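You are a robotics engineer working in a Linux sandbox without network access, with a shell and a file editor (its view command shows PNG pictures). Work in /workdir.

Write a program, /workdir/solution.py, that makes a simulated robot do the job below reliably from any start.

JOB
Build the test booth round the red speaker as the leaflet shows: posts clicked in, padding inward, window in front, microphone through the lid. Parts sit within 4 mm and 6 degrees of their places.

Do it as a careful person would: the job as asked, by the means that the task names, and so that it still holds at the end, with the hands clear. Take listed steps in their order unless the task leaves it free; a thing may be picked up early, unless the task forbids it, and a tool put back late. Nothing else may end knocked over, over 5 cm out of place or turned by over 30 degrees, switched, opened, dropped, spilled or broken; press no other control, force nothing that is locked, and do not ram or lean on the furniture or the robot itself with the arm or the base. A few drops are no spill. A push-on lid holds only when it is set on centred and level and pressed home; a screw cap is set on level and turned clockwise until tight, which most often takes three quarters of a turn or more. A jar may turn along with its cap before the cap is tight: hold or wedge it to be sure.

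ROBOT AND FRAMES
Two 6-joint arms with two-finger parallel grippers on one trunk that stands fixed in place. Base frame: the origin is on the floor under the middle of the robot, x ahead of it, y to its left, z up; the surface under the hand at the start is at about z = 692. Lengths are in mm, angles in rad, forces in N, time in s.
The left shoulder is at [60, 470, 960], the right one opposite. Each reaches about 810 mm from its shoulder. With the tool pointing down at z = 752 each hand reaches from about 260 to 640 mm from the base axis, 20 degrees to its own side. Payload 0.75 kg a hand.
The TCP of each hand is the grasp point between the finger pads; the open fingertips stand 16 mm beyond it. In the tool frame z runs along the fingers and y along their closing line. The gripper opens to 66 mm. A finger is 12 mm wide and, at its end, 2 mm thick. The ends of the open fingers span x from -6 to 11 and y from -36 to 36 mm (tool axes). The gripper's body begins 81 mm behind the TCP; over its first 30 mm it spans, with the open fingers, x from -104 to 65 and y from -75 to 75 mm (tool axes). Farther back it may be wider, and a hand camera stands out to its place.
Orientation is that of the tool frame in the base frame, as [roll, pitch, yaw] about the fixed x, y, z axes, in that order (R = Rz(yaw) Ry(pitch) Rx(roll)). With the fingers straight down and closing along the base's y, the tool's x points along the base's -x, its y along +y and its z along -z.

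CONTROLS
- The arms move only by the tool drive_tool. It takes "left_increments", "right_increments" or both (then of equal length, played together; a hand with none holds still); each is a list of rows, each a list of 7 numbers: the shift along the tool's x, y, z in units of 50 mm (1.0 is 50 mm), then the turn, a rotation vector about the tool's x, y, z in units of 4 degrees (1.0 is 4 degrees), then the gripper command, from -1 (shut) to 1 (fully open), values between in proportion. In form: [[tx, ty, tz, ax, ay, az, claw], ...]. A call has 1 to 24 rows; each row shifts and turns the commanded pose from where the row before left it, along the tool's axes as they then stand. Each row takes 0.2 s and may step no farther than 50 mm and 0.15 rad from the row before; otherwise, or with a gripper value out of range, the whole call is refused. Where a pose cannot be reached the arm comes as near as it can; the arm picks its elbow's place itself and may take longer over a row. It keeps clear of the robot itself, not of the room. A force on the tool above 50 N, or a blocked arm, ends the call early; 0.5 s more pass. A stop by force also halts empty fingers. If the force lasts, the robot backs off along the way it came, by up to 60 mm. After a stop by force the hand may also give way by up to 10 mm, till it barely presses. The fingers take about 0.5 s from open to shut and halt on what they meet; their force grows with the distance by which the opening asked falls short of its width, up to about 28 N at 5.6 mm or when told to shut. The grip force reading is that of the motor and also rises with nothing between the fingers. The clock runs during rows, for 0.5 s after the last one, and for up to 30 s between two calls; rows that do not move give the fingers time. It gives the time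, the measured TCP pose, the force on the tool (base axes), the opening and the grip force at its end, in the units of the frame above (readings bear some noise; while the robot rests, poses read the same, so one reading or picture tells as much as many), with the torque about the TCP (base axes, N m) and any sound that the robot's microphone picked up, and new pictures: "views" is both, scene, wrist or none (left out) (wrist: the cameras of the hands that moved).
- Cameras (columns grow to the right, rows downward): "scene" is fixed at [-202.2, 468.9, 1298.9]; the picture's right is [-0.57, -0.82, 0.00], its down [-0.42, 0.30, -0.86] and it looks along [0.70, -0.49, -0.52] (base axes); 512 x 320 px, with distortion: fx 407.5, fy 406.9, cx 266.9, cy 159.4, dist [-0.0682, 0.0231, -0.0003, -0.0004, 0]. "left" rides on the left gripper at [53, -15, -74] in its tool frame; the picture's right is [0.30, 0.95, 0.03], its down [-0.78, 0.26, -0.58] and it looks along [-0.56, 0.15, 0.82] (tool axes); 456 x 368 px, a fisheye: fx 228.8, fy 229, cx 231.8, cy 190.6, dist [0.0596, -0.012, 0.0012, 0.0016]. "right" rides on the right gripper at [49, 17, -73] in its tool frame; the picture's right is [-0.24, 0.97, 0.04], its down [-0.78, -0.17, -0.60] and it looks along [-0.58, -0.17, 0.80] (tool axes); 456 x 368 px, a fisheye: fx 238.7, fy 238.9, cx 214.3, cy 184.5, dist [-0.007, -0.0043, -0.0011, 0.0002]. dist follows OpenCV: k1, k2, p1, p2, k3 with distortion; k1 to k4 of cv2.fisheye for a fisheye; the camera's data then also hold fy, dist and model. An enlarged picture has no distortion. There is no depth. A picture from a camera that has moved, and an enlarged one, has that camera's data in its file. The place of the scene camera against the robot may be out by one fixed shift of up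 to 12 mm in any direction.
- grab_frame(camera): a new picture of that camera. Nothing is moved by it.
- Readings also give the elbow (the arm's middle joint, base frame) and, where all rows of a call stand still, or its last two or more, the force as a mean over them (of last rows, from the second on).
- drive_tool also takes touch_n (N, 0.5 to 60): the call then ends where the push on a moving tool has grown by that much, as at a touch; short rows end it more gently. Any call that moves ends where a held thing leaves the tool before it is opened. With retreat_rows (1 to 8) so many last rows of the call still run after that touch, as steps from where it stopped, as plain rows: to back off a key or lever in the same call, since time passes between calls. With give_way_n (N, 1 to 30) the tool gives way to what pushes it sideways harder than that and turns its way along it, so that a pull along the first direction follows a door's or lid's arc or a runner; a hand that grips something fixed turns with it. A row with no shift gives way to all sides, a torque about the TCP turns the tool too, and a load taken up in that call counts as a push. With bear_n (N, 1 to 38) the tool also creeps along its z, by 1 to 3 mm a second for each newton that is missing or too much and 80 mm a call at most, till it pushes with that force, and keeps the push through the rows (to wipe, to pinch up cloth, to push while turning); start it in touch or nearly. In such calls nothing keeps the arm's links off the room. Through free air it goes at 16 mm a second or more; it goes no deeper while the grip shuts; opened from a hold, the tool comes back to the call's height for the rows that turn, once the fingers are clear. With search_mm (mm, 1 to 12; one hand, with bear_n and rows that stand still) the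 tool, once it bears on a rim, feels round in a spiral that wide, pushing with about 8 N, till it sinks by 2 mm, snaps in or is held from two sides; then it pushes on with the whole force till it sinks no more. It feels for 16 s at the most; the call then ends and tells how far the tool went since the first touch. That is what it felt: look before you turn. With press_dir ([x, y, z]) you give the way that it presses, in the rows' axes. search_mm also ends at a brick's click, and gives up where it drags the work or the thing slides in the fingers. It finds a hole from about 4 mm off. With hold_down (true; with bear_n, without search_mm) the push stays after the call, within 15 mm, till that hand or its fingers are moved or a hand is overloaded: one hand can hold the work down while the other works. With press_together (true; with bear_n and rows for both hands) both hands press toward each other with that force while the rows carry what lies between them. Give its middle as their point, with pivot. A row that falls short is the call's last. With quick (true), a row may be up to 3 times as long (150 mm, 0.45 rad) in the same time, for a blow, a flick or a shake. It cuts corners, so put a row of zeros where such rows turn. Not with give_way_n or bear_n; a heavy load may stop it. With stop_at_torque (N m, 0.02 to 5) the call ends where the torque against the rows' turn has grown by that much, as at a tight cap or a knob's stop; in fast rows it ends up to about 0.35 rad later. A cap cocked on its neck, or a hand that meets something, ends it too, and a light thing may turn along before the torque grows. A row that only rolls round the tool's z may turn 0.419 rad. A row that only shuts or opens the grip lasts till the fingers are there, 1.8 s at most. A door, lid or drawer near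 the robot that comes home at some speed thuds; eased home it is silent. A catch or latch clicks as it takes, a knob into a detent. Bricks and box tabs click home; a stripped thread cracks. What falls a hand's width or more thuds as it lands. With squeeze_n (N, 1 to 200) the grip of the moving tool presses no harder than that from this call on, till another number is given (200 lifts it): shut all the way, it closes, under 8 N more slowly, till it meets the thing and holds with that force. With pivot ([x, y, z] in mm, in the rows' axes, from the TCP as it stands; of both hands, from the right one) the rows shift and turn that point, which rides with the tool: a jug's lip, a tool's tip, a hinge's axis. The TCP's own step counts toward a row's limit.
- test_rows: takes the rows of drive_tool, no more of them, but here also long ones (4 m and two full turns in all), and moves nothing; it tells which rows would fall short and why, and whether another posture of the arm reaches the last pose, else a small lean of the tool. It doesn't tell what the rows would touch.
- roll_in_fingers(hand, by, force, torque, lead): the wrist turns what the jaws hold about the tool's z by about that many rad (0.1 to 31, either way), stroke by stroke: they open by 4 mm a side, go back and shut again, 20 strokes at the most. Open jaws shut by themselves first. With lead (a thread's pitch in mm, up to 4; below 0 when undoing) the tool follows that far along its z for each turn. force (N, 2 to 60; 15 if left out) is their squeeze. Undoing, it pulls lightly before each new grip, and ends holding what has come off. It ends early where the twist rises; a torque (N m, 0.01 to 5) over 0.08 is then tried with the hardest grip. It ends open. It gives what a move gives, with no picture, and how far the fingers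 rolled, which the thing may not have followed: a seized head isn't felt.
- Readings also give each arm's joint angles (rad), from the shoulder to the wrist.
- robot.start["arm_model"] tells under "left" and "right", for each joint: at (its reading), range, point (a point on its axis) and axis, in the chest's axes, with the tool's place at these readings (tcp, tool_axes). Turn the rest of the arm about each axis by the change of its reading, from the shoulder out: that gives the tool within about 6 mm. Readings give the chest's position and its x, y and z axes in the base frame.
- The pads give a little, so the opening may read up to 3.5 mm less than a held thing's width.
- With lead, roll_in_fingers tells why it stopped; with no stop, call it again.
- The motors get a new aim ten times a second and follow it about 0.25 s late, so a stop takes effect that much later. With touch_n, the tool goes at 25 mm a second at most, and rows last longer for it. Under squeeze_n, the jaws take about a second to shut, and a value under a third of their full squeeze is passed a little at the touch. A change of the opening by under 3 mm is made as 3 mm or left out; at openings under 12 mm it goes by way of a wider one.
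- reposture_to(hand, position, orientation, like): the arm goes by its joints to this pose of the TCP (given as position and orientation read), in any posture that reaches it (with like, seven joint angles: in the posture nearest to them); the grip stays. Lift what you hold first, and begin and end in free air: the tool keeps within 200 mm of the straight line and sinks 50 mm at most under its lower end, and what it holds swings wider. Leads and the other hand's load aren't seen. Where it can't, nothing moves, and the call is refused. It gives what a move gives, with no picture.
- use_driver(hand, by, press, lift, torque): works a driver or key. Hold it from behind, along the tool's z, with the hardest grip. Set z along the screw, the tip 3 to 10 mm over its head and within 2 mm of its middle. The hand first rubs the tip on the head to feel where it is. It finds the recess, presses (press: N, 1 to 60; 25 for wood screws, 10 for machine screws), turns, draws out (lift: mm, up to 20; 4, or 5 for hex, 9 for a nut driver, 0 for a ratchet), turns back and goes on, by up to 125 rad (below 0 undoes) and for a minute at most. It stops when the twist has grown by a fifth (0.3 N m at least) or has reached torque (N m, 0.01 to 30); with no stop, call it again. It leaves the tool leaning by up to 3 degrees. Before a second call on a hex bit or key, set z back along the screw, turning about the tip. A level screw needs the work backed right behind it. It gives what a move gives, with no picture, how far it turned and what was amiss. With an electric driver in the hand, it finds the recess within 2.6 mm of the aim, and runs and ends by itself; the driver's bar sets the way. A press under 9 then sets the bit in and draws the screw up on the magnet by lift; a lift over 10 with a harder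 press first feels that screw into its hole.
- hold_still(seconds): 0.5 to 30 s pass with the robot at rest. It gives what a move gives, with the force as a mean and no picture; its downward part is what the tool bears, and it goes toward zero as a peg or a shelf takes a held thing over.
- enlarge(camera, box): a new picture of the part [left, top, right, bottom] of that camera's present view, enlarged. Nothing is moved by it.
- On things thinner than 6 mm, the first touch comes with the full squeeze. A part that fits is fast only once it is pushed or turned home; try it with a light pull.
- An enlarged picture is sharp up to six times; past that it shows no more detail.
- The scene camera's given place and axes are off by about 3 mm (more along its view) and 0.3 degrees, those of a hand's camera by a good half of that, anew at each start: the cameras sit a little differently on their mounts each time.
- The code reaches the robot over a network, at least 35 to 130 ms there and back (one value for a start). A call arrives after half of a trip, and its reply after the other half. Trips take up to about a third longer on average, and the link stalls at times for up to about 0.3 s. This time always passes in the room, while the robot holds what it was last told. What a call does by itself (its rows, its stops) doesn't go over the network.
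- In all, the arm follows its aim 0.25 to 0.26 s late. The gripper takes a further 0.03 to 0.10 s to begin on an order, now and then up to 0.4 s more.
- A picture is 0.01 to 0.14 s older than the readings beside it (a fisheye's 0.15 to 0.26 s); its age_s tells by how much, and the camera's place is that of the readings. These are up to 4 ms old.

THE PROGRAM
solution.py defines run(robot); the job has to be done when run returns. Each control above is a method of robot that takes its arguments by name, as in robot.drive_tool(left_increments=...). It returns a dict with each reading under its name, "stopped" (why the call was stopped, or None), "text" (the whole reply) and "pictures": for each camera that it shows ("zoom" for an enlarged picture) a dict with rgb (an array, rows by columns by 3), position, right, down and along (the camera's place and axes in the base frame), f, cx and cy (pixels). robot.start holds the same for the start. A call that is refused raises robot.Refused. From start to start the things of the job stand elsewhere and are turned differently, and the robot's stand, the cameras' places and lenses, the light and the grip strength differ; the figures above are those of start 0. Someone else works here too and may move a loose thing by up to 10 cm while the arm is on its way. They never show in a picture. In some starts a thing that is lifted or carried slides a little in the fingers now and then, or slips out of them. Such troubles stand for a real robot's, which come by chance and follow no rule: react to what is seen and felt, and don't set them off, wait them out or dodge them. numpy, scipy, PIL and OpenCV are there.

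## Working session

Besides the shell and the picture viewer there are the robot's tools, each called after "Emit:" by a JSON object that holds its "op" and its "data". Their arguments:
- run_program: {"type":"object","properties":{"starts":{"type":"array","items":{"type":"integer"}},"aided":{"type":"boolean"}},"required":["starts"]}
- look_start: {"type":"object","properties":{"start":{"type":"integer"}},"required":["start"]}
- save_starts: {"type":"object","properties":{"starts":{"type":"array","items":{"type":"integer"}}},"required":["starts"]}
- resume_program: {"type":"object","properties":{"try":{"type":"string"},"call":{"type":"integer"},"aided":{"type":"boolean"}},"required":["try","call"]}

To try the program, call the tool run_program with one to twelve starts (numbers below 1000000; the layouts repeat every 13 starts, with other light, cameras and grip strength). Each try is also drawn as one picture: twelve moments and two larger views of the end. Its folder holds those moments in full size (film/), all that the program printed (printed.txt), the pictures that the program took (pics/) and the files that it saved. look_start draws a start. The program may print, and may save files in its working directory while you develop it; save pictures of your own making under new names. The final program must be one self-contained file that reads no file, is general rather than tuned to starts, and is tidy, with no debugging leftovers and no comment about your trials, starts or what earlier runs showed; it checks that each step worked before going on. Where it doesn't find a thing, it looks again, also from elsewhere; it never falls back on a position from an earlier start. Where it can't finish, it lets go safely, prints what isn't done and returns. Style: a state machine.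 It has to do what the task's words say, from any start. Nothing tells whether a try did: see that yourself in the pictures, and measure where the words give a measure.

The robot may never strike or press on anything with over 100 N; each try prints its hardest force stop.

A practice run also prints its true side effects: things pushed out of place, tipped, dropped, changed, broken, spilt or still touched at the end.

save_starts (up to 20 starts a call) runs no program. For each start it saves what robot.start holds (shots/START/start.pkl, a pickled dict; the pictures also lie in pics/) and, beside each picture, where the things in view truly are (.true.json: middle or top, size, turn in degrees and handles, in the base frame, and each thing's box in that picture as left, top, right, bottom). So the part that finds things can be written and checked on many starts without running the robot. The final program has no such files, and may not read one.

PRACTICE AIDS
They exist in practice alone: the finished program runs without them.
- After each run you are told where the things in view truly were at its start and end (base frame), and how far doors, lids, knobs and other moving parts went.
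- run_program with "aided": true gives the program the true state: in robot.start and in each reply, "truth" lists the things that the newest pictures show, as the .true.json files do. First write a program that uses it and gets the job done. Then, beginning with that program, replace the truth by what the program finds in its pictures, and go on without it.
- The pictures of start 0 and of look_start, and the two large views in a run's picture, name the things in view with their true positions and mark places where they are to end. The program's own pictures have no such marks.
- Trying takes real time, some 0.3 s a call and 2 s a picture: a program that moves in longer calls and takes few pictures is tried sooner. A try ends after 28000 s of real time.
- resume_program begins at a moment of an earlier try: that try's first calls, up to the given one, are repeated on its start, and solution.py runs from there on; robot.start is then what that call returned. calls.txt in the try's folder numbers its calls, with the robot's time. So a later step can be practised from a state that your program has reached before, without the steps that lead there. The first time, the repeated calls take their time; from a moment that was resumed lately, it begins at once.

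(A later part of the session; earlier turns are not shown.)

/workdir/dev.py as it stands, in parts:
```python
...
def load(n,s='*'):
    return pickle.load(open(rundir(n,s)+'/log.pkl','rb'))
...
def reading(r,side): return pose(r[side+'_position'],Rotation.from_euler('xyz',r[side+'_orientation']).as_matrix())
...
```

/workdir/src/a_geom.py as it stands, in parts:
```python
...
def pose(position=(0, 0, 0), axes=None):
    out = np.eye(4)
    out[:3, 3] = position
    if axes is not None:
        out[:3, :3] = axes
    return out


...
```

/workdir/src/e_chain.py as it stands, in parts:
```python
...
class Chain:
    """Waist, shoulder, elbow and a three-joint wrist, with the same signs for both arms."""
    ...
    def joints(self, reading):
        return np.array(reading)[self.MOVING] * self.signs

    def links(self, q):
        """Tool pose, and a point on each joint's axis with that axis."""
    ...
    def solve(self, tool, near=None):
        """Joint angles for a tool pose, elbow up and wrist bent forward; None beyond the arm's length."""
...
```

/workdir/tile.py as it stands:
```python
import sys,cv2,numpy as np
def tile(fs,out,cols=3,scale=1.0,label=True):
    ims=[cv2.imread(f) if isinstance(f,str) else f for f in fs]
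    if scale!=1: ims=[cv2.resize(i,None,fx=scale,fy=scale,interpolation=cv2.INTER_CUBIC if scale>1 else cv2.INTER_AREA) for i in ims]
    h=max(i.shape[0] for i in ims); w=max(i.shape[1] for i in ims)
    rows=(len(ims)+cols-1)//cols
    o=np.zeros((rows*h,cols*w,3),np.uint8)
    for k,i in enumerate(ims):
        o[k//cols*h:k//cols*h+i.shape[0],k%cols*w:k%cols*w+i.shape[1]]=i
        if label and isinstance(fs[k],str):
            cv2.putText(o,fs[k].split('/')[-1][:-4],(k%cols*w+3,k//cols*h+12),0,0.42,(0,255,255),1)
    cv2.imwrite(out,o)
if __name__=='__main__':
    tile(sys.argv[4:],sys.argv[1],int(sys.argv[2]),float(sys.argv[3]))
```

```bash
cd /workdir && cat src/e_chain.py dev.py exp/lib0.py
```

```text
# ---------------------------------------------------------------- the arm's chain of joints

def about_y(angle):
    c, s = math.cos(angle), math.sin(angle)
    return np.array([[c, 0, s], [0, 1, 0], [-s, 0, c]])


def about_z(angle):
    c, s = math.cos(angle), math.sin(angle)
    return np.array([[c, -s, 0], [s, c, 0], [0, 0, 1]])


class Chain:
    """Waist, shoulder, elbow and a three-joint wrist, with the same signs for both arms."""

    MOVING = [0, 1, 3, 4, 5, 6]

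    def __init__(self, model, chest):
        point, axis = apply(chest, model["point"]), np.array(model["axis"]) @ chest[:3, :3].T
        tcp = apply(chest, model["tcp"])
        self.shoulder = point[1]
        upper, fore = point[3] - point[1], point[5] - point[3]
        self.upper, self.fore, self.hand = norm(upper), norm(fore), norm(tcp - point[5])
        self.signs = np.sign([axis[0, 2], 1, 1, axis[4] @ fore, 1, axis[6] @ (tcp - point[5])])
        at = self.joints(model["at"])
        self.crook = math.atan2(upper @ about_z(at[0])[:, 0], upper[2]) - at[1]
        self.low, self.high = np.sort(np.array(model["range"])[self.MOVING] * self.signs[:, None], axis=1).T

    def joints(self, reading):
        return np.array(reading)[self.MOVING] * self.signs

    def links(self, q):
        """Tool pose, and a point on each joint's axis with that axis."""
        waist = about_z(q[0])
        elbow = self.shoulder + waist @ about_y(q[1] + self.crook)[:, 2] * self.upper
        forearm = waist @ about_y(q[1] + q[2])
        wrist = elbow + forearm[:, 2] * self.fore
        rolled = forearm @ about_z(q[3])
        axes = rolled @ about_y(q[4]) @ about_z(q[5])
        return (pose(wrist + axes[:, 2] * self.hand, axes),
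                np.array([self.shoulder, self.shoulder, elbow, wrist, wrist, wrist]),
                np.array([Z, waist[:, 1], waist[:, 1], forearm[:, 2], rolled[:, 1], axes[:, 2]]))

    def tool(self, q):
        return self.links(q)[0]

    def solve(self, tool, near=None):
        """Joint angles for a tool pose, elbow up and wrist bent forward; None beyond the arm's length."""
        wrist = tool[:3, 3] - tool[:3, 2] * self.hand - self.shoulder
        gap = norm(wrist)
        bend = (gap ** 2 - self.upper ** 2 - self.fore ** 2) / (2 * self.upper * self.fore)
        if abs(bend) >= 1:
            return None
        bend = math.acos(bend)
        waist = math.atan2(wrist[1], wrist[0])
        pitch = (math.atan2(math.hypot(wrist[0], wrist[1]), wrist[2])
                 - math.atan2(self.fore * math.sin(bend), self.upper + self.fore * math.cos(bend)))
        rest = (about_z(waist) @ about_y(pitch + bend)).T @ tool[:3, :3]
        q = np.array([waist, pitch - self.crook, bend + self.crook, math.atan2(rest[1, 2], rest[0, 2]),
                      math.acos(max(-1, min(1, rest[2, 2]))), math.atan2(rest[2, 1], -rest[2, 0])])
        return q if near is None else near + wrap(q - near)

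    def room(self, q):
        """Angle left before a joint's end, a stretched elbow or a straight wrist; below 0 if there is none."""
        if q is None:
            return -1.0
        return min((q - self.low).min(), (self.high - q).min(), (q[2] - self.crook - 0.2) / 2, q[4] - 0.2)

import pickle,sys,glob,time,json,os
for _f in sorted(glob.glob('/workdir/src/[a-y]_*.py')): exec(compile(open(_f).read(),_f,'exec'))
from tile import tile
np.set_printoptions(precision=2,suppress=True,linewidth=170)
def rundir(n,s='*'): return glob.glob('/workdir/runs/%03d_start%s'%(int(n),s))[0]
def load(n,s='*'):
    return pickle.load(open(rundir(n,s)+'/log.pkl','rb'))
def truth_of(log):
    T={}
    for n,k,r in log:
        if n!='note':
            for t in r.get('truth',[]): T[t['name'],tuple(t['centre'])]=t
    return list(T.values())
def true_scale(T):
    g=lambda n:[t for t in T if t['name']==n][0]['size']
    s=(g('booth base')[0]+g('wall rack')[0]+g('wall rack')[1]+g('clear window')[0]+g('sample block')[0])/(190+240+280+120+90)
    h=(g('corner post')[2]+g('clear window')[2]+g('measuring microphone')[2]+g('red speaker')[2])/(115+100+96+48)
    return np.array([s,s,h])

def unpack(p): return Picture(dict(p,rgb=cv2.imdecode(p['rgb'],1)))
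def reading(r,side): return pose(r[side+'_position'],Rotation.from_euler('xyz',r[side+'_orientation']).as_matrix())
def draw(fit,k=0,z=1,text=None,raw=False):
    if raw or not hasattr(fit,'marks') or k>=len(fit.marks):
        m=Marks(*fit.views[k],fit.scale,7); ok=np.ones(len(m.rows),bool)
    else:
        m=fit.marks[k]; a=sum(len(x.rows) for x in fit.marks[:k]); ok=fit.agreed[a:a+len(m.rows)]
    im=np.ascontiguousarray(m.picture.rgb[:,:,::-1].astype(np.uint8))
    if z!=1: im=cv2.resize(im,None,fx=z,fy=z,interpolation=cv2.INTER_CUBIC)
    if len(m.rows):
        px,n=m.in_picture(fit.scale)
        for p,o in zip(px,ok):
            cv2.circle(im,tuple(np.round(((p+.5)*z-.5)*16).astype(int)),14,(0,255,255) if o else (255,0,255),-1,cv2.LINE_AA,4)
    if text: cv2.putText(im,text,(3,13),0,0.45,(0,0,0),3); cv2.putText(im,text,(3,13),0,0.45,(255,255,255),1)
    return im
def true_scene(T,sc,rng=None):
    N=[];sp={}
    for t in T:
        n=t['name']; c=np.array(t['centre']); y=t['yaw']*DEG; z0,z1=t['foot_top_z']; zf=(z0+z1+2*c[2])/4
        mk=lambda sh,h,off=0: Node(n,sh,upright([c[0],c[1],zf-h/2*sc[2]+off*sc[2]],y))
        s=[.4,.4,.25,0,0,.4]
        if n=='booth base': o=mk(base_shape(),24,24)
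        elif n=='wall rack': o=mk(slab_shape(RACK_HIGH),26,26); o.local=o.local@upright([0,0,0],np.pi/2)
        elif n=='lid board': o=mk(slab_shape(BOARD_HIGH),35.2,BOARD_HIGH); o.local=o.local@upright([0,0,0],np.pi/2)
        elif n=='sample block': o=mk(block_shape(),15)
        elif n=='red speaker': o=mk(speaker_shape(),48.1); s[5]=0
        elif n=='booth lid': o=mk(lid_shape(),35.3)
        elif n=='measuring microphone': o=mk(microphone_shape(),96.3); s=[.4,.4,.25,.4,.4,0]
        elif n=='corner post': o=mk(post_shape(),114.7,PEG_LONG); s=[.4,.4,.25,.1,.1,.5]
        elif n=='clear window': o=mk(pane_shape(False),100); s=[.4,.4,.25,.3,0,.5]
        elif n=='padded wall':
            o=mk(pane_shape(True),100); o.local=pose(c,rot(Z*(y+np.pi))@rot(-X*t['tilt']*DEG))@pose([0,-6*sc[0],-50*sc[2]]); s=[.4,.6,.4,.5,0,.5]
        else: continue
        N.append(o); sp[o]=s
    return N,sp
import pickle, time
class Log:
    def __init__(s,robot):
        s.r=robot; s.start=robot.start; s.Refused=robot.Refused; s.log=[('start',{},s.pack(robot.start))]
    def pack(s,r):
        r=dict(r); r['pictures']={c:dict(p,rgb=cv2.imencode('.png',p['rgb'])[1]) for c,p in r.get('pictures',{}).items()}
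        return r
    def __getattr__(s,n):
        f=getattr(s.r,n)
        def g(**k):
            r=f(**k); s.log.append((n,k,s.pack(r))); return r
        return g
    def note(s,name,v): s.log.append(('note',name,v))
    def save(s): pickle.dump(s.log,open('log.pkl','wb'))
class Arm0:
    def __init__(s,robot,side):
        s.robot=robot; s.side=side; s.take(robot.start); s.cmd=s.T.copy(); s.claw=1
    def take(s,r):
        s.r=r
        s.T=pose(r[s.side+'_position'],Rotation.from_euler('xyz',r[s.side+'_orientation']).as_matrix())
    def send(s,poses,**k):
        for i in range(0,len(poses),24):
            rows=[]
            for P in poses[i:i+24]:
                D=inv(s.cmd)@P; s.cmd=P
                rows.append([*map(float,D[:3,3]/50),*map(float,rotvec(D[:3,:3])/(4*DEG)),s.claw])
            r=s.robot.drive_tool(**{s.side+'_increments':rows},**k); s.take(r)
            s.robot.note('cmd',(s.side,s.cmd))
            if r['stopped']: print('STOP',r['stopped']); break
        return r
    def go(s,T,step=30,**k):
        D=inv(s.cmd)@T
        n=max(1,int(np.ceil(max(norm(D[:3,3])/step,norm(rotvec(D[:3,:3]))/0.12))))
        return s.send([between(s.cmd,T,(i+1)/n) for i in range(n)],**k)
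    def grip(s,w,**k):
        s.claw=float(w/33-1); return s.send([s.cmd]*3,**k)
    def zoom(s,P,half,name=None):
        c=s.robot.start['pictures'][s.side]
        T0=pose(s.robot.start[s.side+'_position'],Rotation.from_euler('xyz',s.robot.start[s.side+'_orientation']).as_matrix())
        C=s.T@inv(T0)@pose(c['position'],np.array([c['right'],c['down'],c['along']]).T)
        p=apply(inv(C),P); r=np.hypot(p[0],p[1]); th=np.arctan2(r,p[2]); k=c['dist']
        d=th*(1+k[0]*th**2+k[1]*th**4+k[2]*th**6+k[3]*th**8)
        u=c['cx']+c['f']*d*p[0]/r; v=c['cy']+c['fy']*d*p[1]/r
        u=np.clip(u,half,456-half); v=np.clip(v,half,368-half)
        r=s.robot.enlarge(camera=s.side,box=[float(u-half),float(v-half),float(u+half),float(v+half)])
        if name: cv2.imwrite(name+'.png',r['pictures']['zoom']['rgb'][:,:,::-1]); s.robot.note('name',name)
        return r
def things(r,name): return [t for t in r['truth'] if t['name']==name]
def run(robot):
    L=Log(robot)
    try: main(L)
    finally: L.save()
```

View /workdir/start0/pics/000_scene.png

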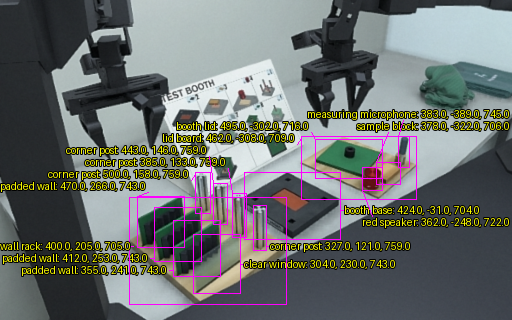

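```bash
cd /workdir && cat exp/reach.py exp/err2.py exp/cal.py exp/lay.py && ls start0 start0/pics shots/0 runs v && python3 -c "
import pickle
L=pickle.load(open('layouts.pkl','rb'))
print(type(L), len(L))
x=L[0] if not isinstance(L,dict) else list(L.values())[0]
for t in x: print(t)
"
```

```text
import sys; sys.path.insert(0,'/workdir')
from dev import *
L=pickle.load(open('layouts.pkl','rb')); s0=pickle.load(open('shots/0/start.pkl','rb'))
CH={s:Chain(s0['arm_model'][s],pose([0,0,960])) for s in('left','right')}
def slack(ch,T):
    # mm by which the pose could lie farther out
    u=unit((T[:3,3]-T[:3,2]*200-ch.shoulder)*[1,1,0]); w=T[:3,3]-T[:3,2]*200-ch.shoulder
    z=w[2]; rmax=np.sqrt(605**2-z*z) if z>92 else 302.4+np.sqrt(300**2-(z-46)**2)
    m=rmax-np.hypot(*w[:2])
    return m
def sl(ch,p,hd,ln,lift): return min(slack(ch,pose(p+Z*z,tool_axes(hd,ln))) for z in (0,lift))
for k,T in L.items():
    sc=true_scale(T); g=lambda n:sorted([t for t in T if t['name']==n],key=lambda t:t['centre'][0])
    r=g('wall rack')[0]; R=upright([*r['centre'][:2],r['foot_top_z'][0]],(r['yaw']+90)*DEG); b=g('booth base')[0]; B=upright([*b['centre'][:2],b['foot_top_z'][1]],b['yaw']*DEG)
    print('layout',k,b['centre'],b['yaw'])
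    opts=[(ln*DEG,o) for ln in range(-45,46,5) for o in (-35,-17,0,17,35)]
    for s,ch in CH.items():
        def tab(W,lift): return np.array([sl(ch,apply(W,sc*[o,0,100]),yaw_of(W),ln,lift) for ln,o in opts])
        pick=[tab(R@upright(sc*[x,50,3.6],np.pi/2),135) for x in(-100,-34,32,98)]
        put=[tab(B@upright([0,0,0],i*np.pi/2)@pose(sc*[0,-66,0]),115) for i in range(4)]
        line='  %-5s pick %s put %s  win %d walls %s'%(s,[int(p.max()) for p in pick],[int(p.max()) for p in put],np.minimum(pick[0],put[0]).max(),[[int(np.minimum(p,u).max()) for p in pick[1:]] for u in put[1:]])
        def tp(W): return np.array([max(sl(ch,W[:3,3],yaw_of(W)+i*np.pi/2,ln*DEG,40) for i in range(4)) for ln in range(0,56,5)])
        line+=' posts %s %s'%([int(tp(R@pose(sc*[x,-75,100])).max()) for x in(-100,-34,32,98)],[int(tp(B@pose(sc*[*c*66,75])).max()) for c in CORNERS])
        print(line)
import sys; sys.path.insert(0,'/workdir')
from dev import *
from scipy.optimize import minimize
out=pickle.load(open('cal2.pkl','rb'))
def feats(ch,q,dq):
    T,P,A=ch.links(q); p=T[:3,3]; R=T[:3,:3]; F={}
    z3=np.zeros((3,3))
    Jp=np.cross(A,p-P).T*DEG
    for j in range(6):
        F['rot%d'%j]=np.r_[np.zeros(3),A[j]][:,None]
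        F['pos%d'%j]=np.r_[Jp[:,j],np.zeros(3)][:,None]
        F['off%d'%j]=np.r_[Jp[:,j],A[j]][:,None]
    J=np.vstack([Jp,A.T])
    F['gain']=J*(q-[0,.5,1.2,0,1.2,0]); F['dq']=J*dq
    F['sag']=J*np.cross(A,p-P)[:,2]/500
    F['wp']=np.vstack([np.eye(3),z3]); F['wr']=np.vstack([z3,np.eye(3)]); F['tp']=np.vstack([R,z3]); F['tr']=np.vstack([z3,R])
    W=about_z(q[0]); F['ap']=np.vstack([W,z3]); F['ar']=np.vstack([z3,W])
    d=(p-[430,0,950])/300
    F['linp']=np.hstack([F['wp']*x for x in d]); F['linr']=np.hstack([F['wr']*x for x in d])
    return F
D=[]
for st,o in out.items():
  s0=o['start']; chest=pose(s0['chest position'],np.array(s0['chest axes']).T)
  for side in ('left','right'):
    ch=Chain(s0['arm_model'][side],chest)
    V=[v for v in o['V'] if v['side']==side]; E=[];FF=[];C=[]
    for v in V:
        T=v['read']; H=v['hand'].local; q=ch.solve(T,ch.joints(v['q']))
        E.append(np.r_[H[:3,3]-T[:3,3],rotvec(H[:3,:3]@T[:3,:3].T)/DEG]); FF.append(feats(ch,q,(q-ch.solve(v['cmd'],q))/DEG))
        B=block_diag(H[:3,:3],H[:3,:3]); C.append(B@v['cov']@B.T)
    names=list(FF[0]); D.append((np.concatenate(E),[np.vstack([f[n] for f in FF]) for n in names],block_diag(*C)))
Ks=[(e,np.array([f@f.T for f in F]+[C,np.diag(np.tile([1,1,1,0,0,0.],24)),np.diag(np.tile([0,0,0,1,1,1.],24))])) for e,F,C in D]
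def nll(x):
    t=0;g=0
    for e,K in Ks:
        S=np.tensordot(np.exp(2*x),K,1); Si=np.linalg.inv(S); a=Si@e
        t+=.5*e@a+.5*np.linalg.slogdet(S)[1]; g=g+np.tensordot(K,Si-np.outer(a,a),2)*np.exp(2*x)
    return t,g
r=minimize(nll,np.zeros(len(names)+3)-1,jac=True,method='L-BFGS-B',bounds=[(-6,3)]*(len(names)+3))
print(r.fun,{n:round(float(v),2) for n,v in zip(names+['cov','np','nr'],np.exp(r.x))})
for (e,K),(_,F,_) in zip(Ks,D):
    a=np.linalg.solve(np.tensordot(np.exp(2*r.x),K,1),e)
    print(' '.join('%s%s'%(n,np.exp(2*x)*f.T@a) for n,x,f in zip(names,r.x,F) if x>-2.3 and f.shape[1]<7))
import sys; sys.path.insert(0,'/workdir')
from dev import *
out={}
for st in (12,6,3,10):
    log=load(5,st); T=truth_of(log); sc=true_scale(T); N,sp=true_scene(T,sc)
    V=[]
    for i,(n,k,r) in enumerate(log):
        if n=='drive_tool': last=r; cmd=log[i+1][2][1]
        if n=='enlarge':
            side=k['camera']; pic=unpack(r['pictures']['zoom']); Tr=reading(last,side)
            hand=Node('hand',finger_shape(66),Tr,scaled=False); cam=Node('cam',None,inv(Tr)@pic.frame,hand)
            f=Fit(sc,{hand:[8,8,8,2.5,2.5,2.5]}).view(pic,cam,N,[hand]).search().refine()
            D=inv(Tr)@hand.local
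            V.append(dict(side=side,pic=r['pictures']['zoom'],read=Tr,hand=hand,cam=cam,q=last[side+'_joint angles'],cmd=cmd,match=f.match(),name=log[i+1][2],force=last[side+'_force']))
            V[-1]['im']=draw(f,text='%d %.2f'%(len(V)-1,f.match()))
    print(st,[round(v['match'],2) for v in V])
    out[st]=dict(V=V,N=N,sp=sp,sc=sc,start=log[0][2])
pickle.dump(out,open('/tmp/cal.pkl','wb'))
V=out[12]['V']
tile([V[i]['im'] for i in (3,4,5,11,25,26,27,30)],'v/a.png',4)
import sys; sys.path.insert(0,'/workdir')
from dev import *
L={}
for s in range(20):
    for c in ('scene','left','right'):
        for t in json.load(open(f'shots/{s}/pics/000_{c}.true.json'))['things']:
            L.setdefault(s%13,{})[t['name'],tuple(t['centre'])]=t
for st in (12,6,3,10):
    for t in truth_of(load(5,st)): L[st][t['name'],tuple(t['centre'])]=t
L={k:list(v.values()) for k,v in L.items()}
pickle.dump(L,open('layouts.pkl','wb'))
acc={}
for k,T in L.items():
    sc=true_scale(T); g=lambda n:sorted([t for t in T if t['name']==n],key=lambda t:t['centre'][0])
    r=g('wall rack')[0]; R=upright([*r['centre'][:2],r['foot_top_z'][0]],(r['yaw']+90)*DEG); b=g('booth base')[0]
    print(k,len(T),sc.round(3)[1:]*100,'rack-base',np.subtract(r['centre'],b['centre'])[:2],r['yaw']+90,[('board',np.subtract(t['centre'],b['centre'])[:2],t['yaw']+90) for t in g('lid board')],[('leaf',np.subtract(t['centre'],b['centre'])[:2],t['yaw']+90,t['size']) for t in g('test booth leaflet')])
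    for n in set(t['name'] for t in T):
        for i,t in enumerate(g(n)):
            acc.setdefault((n,i),[]).append(np.r_[apply(inv(R),t['centre'])[:2]/sc[0],t['size']/sc,(np.array(t['foot_top_z'])-R[2,3])/sc[2]])
for k,v in sorted(acc.items()): print(k,np.mean(v,0),np.std(v,0)[:2])
runs:
002_start6
003_start0
004_start0
005_start10
005_start12
005_start3
005_start6
006_start0
006_start13
007_start0
008_start0

shots/0:
pics
start.pkl

start0:
pics

start0/pics:
000_left.json
000_left.png
000_right.json
000_right.png
000_scene.json
000_scene.png

v:
a.png
b.png
<class 'dict'> 13
{'name': 'booth base', 'centre': [424.0, -31.0, 704.0], 'size': [169.0, 169.0, 23.0], 'yaw': -170.0, 'tilt': 0, 'foot_top_z': [692.0, 715.0], 'box': [153, 75, 290, 202]}
{'name': 'sample block', 'centre': [378.0, -322.0, 706.0], 'size': [80.0, 50.0, 14.0], 'yaw': 102.0, 'tilt': 0, 'foot_top_z': [699.0, 713.0], 'box': [48, 131, 90, 174]}
{'name': 'red speaker', 'centre': [362.0, -248.0, 722.0], 'size': [45.0, 45.0, 45.0], 'yaw': 171.0, 'tilt': 0, 'foot_top_z': [699.0, 745.0], 'box': [72, 122, 109, 158]}
{'name': 'clear window', 'centre': [304.0, 230.0, 743.0], 'size': [107.0, 4.0, 94.0], 'yaw': 102.0, 'tilt': 0, 'foot_top_z': [696.0, 790.0], 'box': [342, 18, 451, 87]}
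{'name': 'padded wall', 'centre': [355.0, 241.0, 743.0], 'size': [107.0, 15.0, 94.0], 'yaw': -78.0, 'tilt': 2, 'foot_top_z': [695.0, 790.0], 'box': [353, 63, 448, 119]}
{'name': 'padded wall', 'centre': [412.0, 253.0, 743.0], 'size': [107.0, 15.0, 94.0], 'yaw': -78.0, 'tilt': 2, 'foot_top_z': [695.0, 790.0], 'box': [362, 102, 445, 152]}
{'name': 'padded wall', 'centre': [470.0, 266.0, 743.0], 'size': [107.0, 15.0, 94.0], 'yaw': -78.0, 'tilt': 2, 'foot_top_z': [695.0, 790.0], 'box': [367, 137, 440, 176]}
{'name': 'booth lid', 'centre': [495.0, -302.0, 716.0], 'size': [143.0, 143.0, 33.0], 'yaw': -159.0, 'tilt': 0, 'foot_top_z': [699.0, 733.0], 'box': [62, 155, 130, 219]}
{'name': 'measuring microphone', 'centre': [383.0, -389.0, 745.0], 'size': [20.0, 20.0, 91.0], 'yaw': 94.0, 'tilt': 0, 'foot_top_z': [699.0, 790.0], 'box': [17, 158, 52, 188]}
{'name': 'corner post', 'centre': [327.0, 121.0, 759.0], 'size': [18.0, 18.0, 108.0], 'yaw': 109.0, 'tilt': 0, 'foot_top_z': [705.0, 813.0], 'box': [310, 59, 361, 89]}
{'name': 'corner post', 'centre': [385.0, 133.0, 759.0], 'size': [18.0, 18.0, 108.0], 'yaw': 102.0, 'tilt': 0, 'foot_top_z': [705.0, 813.0], 'box': [321, 100, 367, 137]}
{'name': 'corner post', 'centre': [443.0, 146.0, 759.0], 'size': [18.0, 18.0, 108.0], 'yaw': -169.0, 'tilt': 0, 'foot_top_z': [705.0, 813.0], 'box': [328, 135, 369, 166]}
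{'name': 'corner post', 'centre': [500.0, 158.0, 759.0], 'size': [18.0, 18.0, 108.0], 'yaw': 102.0, 'tilt': 0, 'foot_top_z': [705.0, 813.0]}
{'name': 'wall rack', 'centre': [400.0, 205.0, 705.0], 'size': [214.0, 250.0, 24.0], 'yaw': -78.0, 'tilt': 0, 'foot_top_z': [692.0, 717.0], 'box': [274, -5, 432, 170]}
{'name': 'lid board', 'centre': [462.0, -308.0, 709.0], 'size': [214.0, 250.0, 33.0], 'yaw': -78.0, 'tilt': 0, 'foot_top_z': [692.0, 726.0], 'box': [32, 101, 171, 225]}
{'name': 'test booth leaflet', 'centre': [691.0, -40.0, 813.0], 'size': [401.0, 184.0, 242.0], 'yaw': -79.0, 'tilt': 0, 'foot_top_z': [692.0, 934.0], 'box': [148, 199, 382, 370]}
```

```bash
cd /workdir && python3 exp/reach.py && python3 -c "
import pickle,numpy as np
from dev import *
s0=pickle.load(open('shots/0/start.pkl','rb'))
for s in ('left','right'):
    ch=Chain(s0['arm_model'][s],pose([0,0,960])); print(ch.shoulder,ch.upper,ch.fore,ch.hand,ch.crook,ch.low,ch.high,ch.signs)
for k in range(20):
    s0=pickle.load(open('shots/%d/start.pkl'%k,'rb'))
    print(k,s0['chest position'],s0['left_position'],s0['right_position'],np.array(s0['arm_model']['left']['point'][1]), np.array(s0['pictures']['scene']['position']))
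"
```

```text
layout 0 [424.0, -31.0, 704.0] -170.0
  left  pick [373, 321, 266, 211] put [88, 156, -27, 89]  win 88 walls [[112, 92, 72], [-27, -27, -27], [89, 89, 89]] posts [283, 243, 198, 150] [113, 187, 84, 23]
  right pick [-7, -46, -88, -133] put [93, 171, 189, 64]  win -80 walls [[-55, -88, -133], [-46, -88, -133], [-46, -88, -133]] posts [57, 13, -33, -72] [42, 123, 207, 130]
layout 1 [413.0, -289.0, 722.0] -42.0
  left  pick [159, 104, 48, -8] put [-119, -252, -61, -133]  win -119 walls [[-252, -252, -252], [-61, -61, -61], [-133, -138, -150]] posts [87, 38, -4, -41] [-80, -182, -129, -18]
  right pick [149, 115, 77, 34] put [282, 310, 161, 379]  win 149 walls [[115, 77, 34], [76, 64, 34], [76, 58, 34]] posts [232, 191, 146, 97] [422, 339, 253, 309]
layout 2 [494.0, -63.0, 717.0] 12.0
  left  pick [296, 236, 177, 116] put [-93, 17, 25, 87]  win -93 walls [[17, 17, 17], [25, 25, 25], [59, 39, 8]] posts [238, 186, 150, 113] [19, -44, 49, 125]
  right pick [-58, -98, -140, -185] put [176, 7, 94, 125]  win -58 walls [[-98, -140, -185], [-140, -163, -185], [-98, -140, -185]] posts [15, -29, -76, -121] [211, 112, 38, 122]
layout 3 [515.0, 8.0, 706.0] 81.0
  left  pick [334, 279, 224, 167] put [-21, 118, 86, 31]  win -21 walls [[118, 118, 118], [72, 57, 39], [31, 21, 4]] posts [256, 212, 164, 121] [-25, 53, 139, 47]
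  right pick [-77, -122, -168, -216] put [25, -38, 108, 71]  win -77 walls [[-171, -194, -217], [-150, -176, -216], [-122, -168, -216]] posts [-22, -61, -98, -138] [43, -33, 42, 132]
layout 4 [421.0, -214.0, 755.0] -7.0
  left  pick [268, 215, 158, 98] put [-168, -102, -44, -9]  win -168 walls [[-102, -102, -102], [-44, -44, -44], [-37, -51, -75]] posts [177, 136, 90, 39] [-57, -142, -51, 47]
  right pick [74, 25, -26, -81] put [306, 169, 187, 295]  win 74 walls [[25, -26, -81], [-10, -37, -81], [25, -26, -81]] posts [166, 110, 71, 28] [348, 272, 166, 269]
layout 5 [523.0, -84.0, 789.0] -177.0
  left  pick [143, 82, 21, -39] put [-7, 21, -117, -66]  win -7 walls [[-9, -44, -94], [-117, -117, -124], [-66, -66, -66]] posts [211, 167, 120, 70] [-5, 88, -1, -83]
  right pick [-76, -105, -137, -174] put [48, 109, 140, -3]  win -151 walls [[-109, -137, -174], [-105, -137, -174], [-105, -137, -174]] posts [46, 13, -24, -64] [33, 106, 205, 117]
layout 6 [467.0, -157.0, 820.0] 18.0
  left  pick [244, 209, 169, 124] put [-224, -47, -106, -8]  win -224 walls [[-47, -47, -47], [-106, -106, -106], [-53, -69, -87]] posts [173, 147, 114, 77] [-36, -71, 36, 78]
  right pick [2, -50, -103, -158] put [226, 13, 169, 132]  win 2 walls [[-50, -103, -158], [-80, -117, -158], [-50, -103, -158]] posts [133, 90, 44, -3] [311, 199, 151, 246]
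layout 7 [561.0, -121.0, 801.0] -162.0
  left  pick [257, 205, 150, 91] put [-95, -20, -226, -83]  win -95 walls [[-52, -69, -86], [-226, -226, -226], [-83, -83, -83]] posts [183, 144, 99, 49] [-5, 62, -60, -116]
  right pick [-5, -59, -115, -173] put [90, 47, 143, -85]  win -122 walls [[-61, -115, -173], [-59, -115, -173], [-85, -115, -173]] posts [105, 64, 17, -31] [55, 169, 228, 100]
layout 8 [323.0, 27.0, 701.0] 106.0
  left  pick [426, 368, 310, 251] put [219, 156, 262, 39]  win 219 walls [[156, 156, 156], [202, 179, 152], [39, 39, 39]] posts [358, 312, 263, 219] [145, 247, 297, 182]
  right pick [-37, -68, -102, -140] put [90, 83, 191, 187]  win -37 walls [[-104, -120, -140], [-69, -102, -140], [-68, -102, -140]] posts [39, 4, -35, -76] [133, 42, 135, 204]
layout 9 [428.0, -227.0, 730.0] 170.0
  left  pick [274, 251, 219, 181] put [-50, -25, -159, -114]  win -50 walls [[-49, -61, -71], [-159, -159, -159], [-114, -114, -114]] posts [153, 136, 112, 81] [-82, 11, -78, -161]
  right pick [167, 117, 64, 10] put [198, 301, 308, 188]  win 59 walls [[89, 56, 10], [117, 64, 10], [117, 64, 10]] posts [232, 199, 160, 116] [166, 263, 331, 265]
layout 10 [473.0, -73.0, 797.0] 162.0
  left  pick [211, 145, 78, 12] put [63, 27, -31, -98]  win 63 walls [[4, -27, -71], [-31, -55, -87], [-98, -98, -98]] posts [192, 147, 106, 60] [34, 139, 36, -51]
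  right pick [-100, -145, -194, -245] put [-15, 178, 116, 93]  win -140 walls [[-147, -194, -245], [-145, -194, -245], [-145, -194, -245]] posts [15, -35, -88, -129] [69, 143, 258, 164]
layout 11 [482.0, -227.0, 783.0] -84.0
  left  pick [155, 102, 48, -7] put [-58, -241, -121, -125]  win -74 walls [[-241, -241, -241], [-121, -121, -121], [-125, -125, -125]] posts [110, 64, 16, -21] [13, -93, -151, -53]
  right pick [42, 0, -45, -93] put [188, 269, 68, 199]  win 39 walls [[0, -45, -93], [0, -45, -93], [-44, -66, -95]] posts [140, 91, 51, 14] [262, 341, 233, 174]
layout 12 [523.0, -202.0, 785.0] 88.0
  left  pick [196, 134, 71, 7] put [-157, -92, -63, -211]  win -157 walls [[-92, -92, -92], [-72, -91, -119], [-211, -211, -211]] posts [154, 100, 56, 15] [-183, -95, 3, -96]
  right pick [26, -14, -59, -107] put [43, 127, 171, 221]  win 26 walls [[-83, -101, -130], [-27, -59, -107], [-14, -59, -107]] posts [141, 93, 42, -6] [184, 102, 186, 289]
[ 60. 470. 960.] 305.8057880420186 300.03314816866487 199.74238408510092 0.19597732106234764 [-3.05 -1.82  0.03 -3.05 -1.83 -3.05] [3.05 1.22 3.11 3.05 2.2  3.05] [-1.  1.  1. -1.  1. -1.]
[  60. -470.  960.] 305.84638300951025 300.01259973541113 199.7574028665772 0.19608901813328783 [-3.05 -1.82  0.03 -3.05 -1.83 -3.05] [3.05 1.22 3.11 3.05 2.2  3.05] [1. 1. 1. 1. 1. 1.]
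0 [-0.2, 0.0, 960.0] [397.9, 321.0, 986.1] [286.0, -26.9, 992.3] [ 60. 470.   0.] [-202.2  468.9 1298.9]
1 [0.0, -0.1, 959.8] [347.0, 61.7, 976.2] [462.4, -381.4, 985.9] [ 60. 470.   0.] [ -83.4 -860.5 1354.3]
2 [-0.1, 0.1, 960.0] [345.4, 291.6, 1005.3] [282.4, -54.4, 920.7] [ 60. 470.   0.] [ 127.5 -649.5 1488.3]
3 [-0.1, 0.1, 959.9] [366.7, 332.9, 1030.3] [350.6, 3.8, 949.2] [ 60. 470.   0.] [ 245.1 -701.8 1383. ]
4 [0.0, -0.1, 959.9] [278.4, 79.2, 1056.0] [371.3, -240.2, 998.3] [ 60. 470.   0.] [-461.2  407.4 2234.6]
5 [-0.0, 0.1, 959.9] [304.5, 180.9, 1094.5] [283.4, -50.7, 1054.1] [ 60. 470.   0.] [ 101.7 -632.2 1553.2]
6 [0.0, -0.1, 960.0] [266.2, 115.4, 1076.9] [331.3, -120.6, 1023.9] [ 60. 470.   0.] [ 303.  -863.9 1404.9]
7 [0.2, -0.1, 960.1] [299.4, 190.1, 1133.8] [331.8, -118.7, 1005.2] [ 60. 470.   0.] [ 321.5  613.5 1451.8]
8 [-0.0, 0.1, 960.2] [294.2, 382.4, 1025.4] [350.6, -5.7, 982.4] [ 60. 470.   0.] [ 117.    54.  1700.1]
9 [0.0, -0.1, 959.8] [349.1, 52.7, 996.0] [363.5, -269.4, 1010.2] [ 60. 470.   0.] [ 184.6 -896.8 1565.4]
10 [-0.1, 0.0, 959.9] [363.6, 206.7, 1051.4] [284.5, -43.0, 1058.6] [ 60. 470.   0.] [  50.5 -989.7 1658.5]
11 [-0.2, 0.1, 959.9] [334.2, 116.0, 1039.1] [320.1, -150.2, 1047.7] [ 60. 470.   0.] [  56.5 -874.4 1433. ]
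12 [-0.0, -0.1, 959.9] [334.0, 114.8, 989.2] [316.2, -158.7, 1021.6] [ 60. 470.   0.] [ 247.7  -70.6 1835.8]
13 [-0.1, -0.1, 960.0] [422.9, 293.0, 1012.5] [350.2, -21.4, 968.0] [ 60. 470.   0.] [ 185.3 -733.4 1383. ]
14 [-0.1, -0.1, 960.0] [349.5, 43.9, 984.3] [450.3, -395.6, 1019.9] [ 60. 470.   0.] [ 308.   498.9 1310.7]
15 [0.1, 0.1, 960.2] [347.5, 314.7, 998.1] [350.2, -23.3, 969.9] [ 60. 470.   0.] [ 153.9 -716.  1426.2]
16 [-0.1, 0.1, 960.2] [376.3, 409.9, 1031.9] [287.2, -9.0, 1039.3] [ 60. 470.   0.] [ 207.6 -580.2 1516.9]
17 [0.1, -0.1, 960.0] [384.9, 161.0, 958.9] [328.1, -131.2, 1045.8] [ 60. 470.   0.] [  83.  -967.8 1388.7]
18 [-0.0, 0.1, 960.0] [315.4, 160.3, 1058.8] [335.1, -108.9, 1040.8] [ 60. 470.   0.] [-326.7 1396.8 2291.1]
19 [-0.0, -0.1, 960.1] [320.2, 150.7, 1062.9] [317.0, -155.4, 1025.1] [ 60. 470.   0.] [ 233.3 -791.3 1490.9]
```

```bash
cd /workdir && rm -f v/a.png && python3 tile.py v/a.png 4 1 $(for i in 0 1 2 3 4 5 6 7 8 9 10 11; do echo shots/$i/pics/000_scene.png; done)
```

```text
(no output)
```

View /workdir/v/a.png

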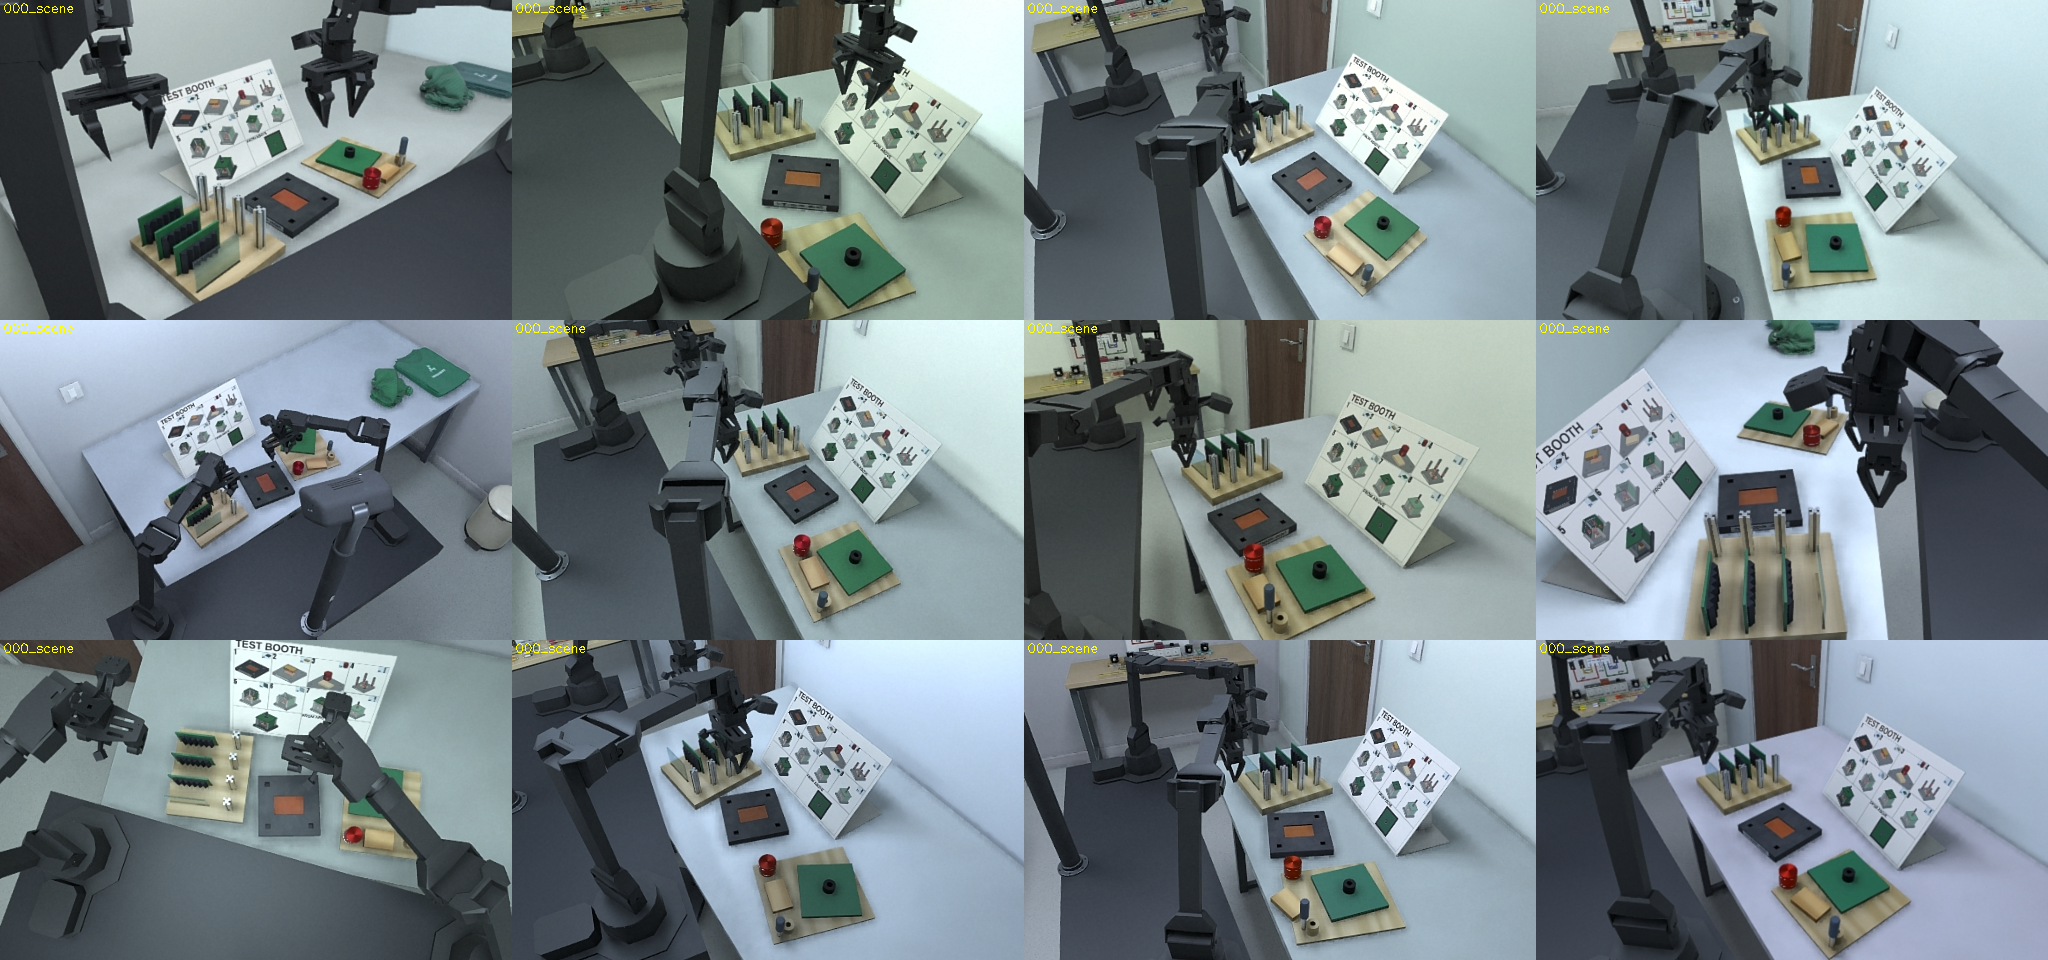

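```bash
cd /workdir && cat exp/e4.py exp/e5.py exp/e6.py && cat > exp/stiff.py <<'EOF'
import sys; sys.path.insert(0,'/workdir')
from dev import *
for run,st in ((5,12),(5,6),(5,3),(5,10),(6,0),(6,13)):
    log=load(run,st); s0=log[0][2]; chest=pose(s0['chest position'],np.array(s0['chest axes']).T)
    for side in ('left','right'):
        ch=Chain(s0['arm_model'][side],chest); R=[]
        for i,(n,k,r) in enumerate(log):
            if n=='drive_tool' and log[i+1][1]=='cmd' and log[i+1][2][0]==side and not r['stopped']:
                q=ch.solve(reading(r,side),ch.joints(r[side+'_joint angles'])); qc=ch.solve(log[i+1][2][1],q)
                if qc is None: continue
                T,P,A=ch.links(q); tau=np.cross(A,T[:3,3]-P)@np.array(r[side+'_force'])/1000+A@np.array(r[side+'_torque'])
                R.append((qc-q,tau,q))
        if len(R)<10: continue
        d,t,q=map(np.array,zip(*R)); out=[]
        for j in range(6):
            A=np.c_[d[:,j],np.ones(len(d))]; x=np.linalg.lstsq(A,t[:,j],rcond=None)[0]; out.append('%.1f %+.2f (%.2f)'%(x[0],x[1],np.std(t[:,j]-A@x)))
        print(run,st,side,len(R),' | '.join(out))
EOF
python3 exp/stiff.py
```

```text
def main(robot):
    st=robot.start
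    chest=pose(st['chest position'],np.array(st['chest axes']).T)
    A=Arm0(robot,'right'); ch=Chain(st['arm_model']['right'],chest)
    def sq(qs,tag=None):
        A.send([ch.tool(q) for q in qs],**({'views':'wrist'} if tag else {}))
        if tag: robot.note('tag',tag)
    for ci,P in enumerate([pose([400,-300,900],tool_axes(0,0)),pose([480,-40,830],tool_axes(60*DEG,20*DEG))]):
        A.go(P); q0=ch.solve(P)
        sg=np.array([1,1,-1,1,1,1])*DEG
        sq([q0-1.5*sg,q0-3*sg],'A')
        for i in range(30): sq([q0+(-3+.1*(i+1))*sg],'A')
        sq([q0])
        for a,n in ((2,1),(2,3),(2,8),(2,20),(4,3),(4,8),(2,3),(2,3)):
            for d in (1,-1):
                sq([q0-a*d*sg*k for k in (.5,1,1)]+[q0-a*d*sg*(1-(i+1)/n) for i in range(n)],'B%d,%d,%d'%(a,n,d))
        sq([q0]*10,'wait')
        dd=np.array([.27,.7,.6,.5,.4,.5])*sg
        for d in (1,-1):
            sq([q0+dd*d*(-1)**(i//2)*(2.2-2.2*i/23) for i in range(24)],'C2')
        for d in (1,-1):
            sq([q0+dd*d*(-1)**(i)*(4-4*i/23) for i in range(24)],'C1')
    A.grip(0)
    A.go(pose([370,-31,760],tool_axes(60*DEG,0)),views='wrist'); robot.note('tag','above')
    r=A.go(shifted(A.cmd,[0,0,-50]),step=5,touch_n=8,views='wrist'); robot.note('tag','touch'); print(r['stopped'])
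    A.send([A.cmd]*3,views='wrist'); robot.note('tag','zero')
    A.go(shifted(A.cmd,[0,0,50]),views='wrist'); robot.note('tag','up')
    A.go(shifted(A.cmd,[0,0,-30]),views='wrist'); robot.note('tag','down')
    for i in range(16):
        r=A.go(shifted(A.cmd,[0,0,-5]),views='wrist'); robot.note('tag','press')
        if r['right_force'][2]>32 or r['stopped']: break
    A.go(shifted(A.cmd,[0,0,70]),views='wrist'); robot.note('tag','up')
def main(robot):
    st=robot.start
    chest=pose(st['chest position'],np.array(st['chest axes']).T)
    A=Arm0(robot,'right'); ch=Chain(st['arm_model']['right'],chest)
    def sp(Ps,tag=None,**k):
        A.send(Ps,**({'views':'wrist'} if tag else {}),**k)
        if tag: robot.note('tag',tag)
    P=pose([460,-170,850],tool_axes(36.87*DEG,0))
    A.go(P); q0=ch.solve(P)
    for i in range(10): sp([P],'Z1')
    for i in range(4): sp([P]*10,'Z10')
    for j in range(6):
        e=np.eye(6)[j]*DEG
        for i in range(16): sp([ch.tool(q0+e*.15*(i+1))],'J%d'%j)
        q0=q0+e*2.4
    P=A.cmd
    for i in range(24): sp([shifted(P,[0,0,-1.*(i+1)])],'D')
def main(robot):
    st=robot.start
    chest=pose(st['chest position'],np.array(st['chest axes']).T)
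    A=Arm0(robot,'right'); ch=Chain(st['arm_model']['right'],chest)
    def sp(Ps,tag=None,**k):
        A.send(Ps+Ps[-1:]); robot.enlarge(camera='right',box=[60,0,300,240])
        if tag: robot.note('tag',tag)
    P=pose([400,-61,820],tool_axes(50.26*DEG,0))
    A.go(P); q0=ch.solve(P)
    for j in (0,1,3,4):
        e=np.eye(6)[j]*DEG
        for i in range(20): q0=q0+e*.15*(1 if i<8 else -1); sp([ch.tool(q0)],'J%d'%j)
    P=A.cmd
    for i in range(20): sp([shifted(P,[0,0,-1.*(i+1)])],'D')
5 12 left 29 -12.0 +0.04 (0.76) | 25.2 +0.59 (0.74) | 18.5 -0.36 (2.69) | -5.4 +0.02 (0.14) | -102.7 -0.50 (2.05) | -4.4 +0.00 (0.08)
5 12 right 32 39.1 -0.14 (0.41) | 42.9 +0.74 (0.44) | -219.0 -0.29 (1.86) | -2.8 -0.04 (0.28) | -32.3 -0.25 (1.74) | -6.1 +0.05 (0.08)
5 6 left 32 -10.5 +0.06 (0.62) | 40.1 +0.75 (0.67) | -208.7 -1.19 (2.07) | -12.4 +0.14 (0.19) | 102.3 +0.60 (1.83) | -3.7 -0.02 (0.08)
5 6 right 34 -11.1 +0.08 (0.54) | 29.0 +0.48 (0.56) | -154.7 +0.09 (1.90) | -20.7 -0.24 (0.22) | 76.7 +0.27 (1.57) | -3.9 +0.02 (0.08)
5 3 left 33 -14.1 +0.06 (0.54) | -11.1 +0.40 (0.67) | -116.2 +1.36 (2.11) | -2.8 +0.03 (0.21) | -107.1 +0.09 (1.53) | -4.5 -0.00 (0.06)
5 3 right 36 17.3 -0.31 (0.51) | 14.4 +0.31 (0.55) | -221.6 -1.11 (1.63) | -3.1 +0.03 (0.21) | -16.5 +0.12 (1.52) | 0.2 -0.00 (0.05)
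5 10 left 28 -49.1 -0.26 (0.65) | 7.8 +0.46 (0.67) | -149.8 -0.35 (1.60) | -3.6 +0.01 (0.25) | 33.3 -0.04 (1.45) | -1.9 -0.01 (0.06)
5 10 right 32 -7.7 +0.17 (0.50) | 44.8 +0.64 (0.47) | -119.5 -0.67 (1.98) | -7.1 -0.11 (0.24) | -7.7 -0.08 (1.82) | -3.4 +0.04 (0.09)
6 0 right 124 -19.2 -0.03 (0.30) | -59.0 +0.35 (1.17) | -149.2 -0.43 (1.56) | -7.7 -0.21 (0.17) | -22.3 +0.51 (1.43) | -3.2 +0.01 (0.07)
6 13 right 124 -19.5 -0.06 (0.26) | -54.5 +0.52 (1.18) | -147.4 -1.45 (1.45) | -2.6 -0.12 (0.17) | -31.8 +0.65 (1.52) | -4.8 +0.01 (0.06)
```

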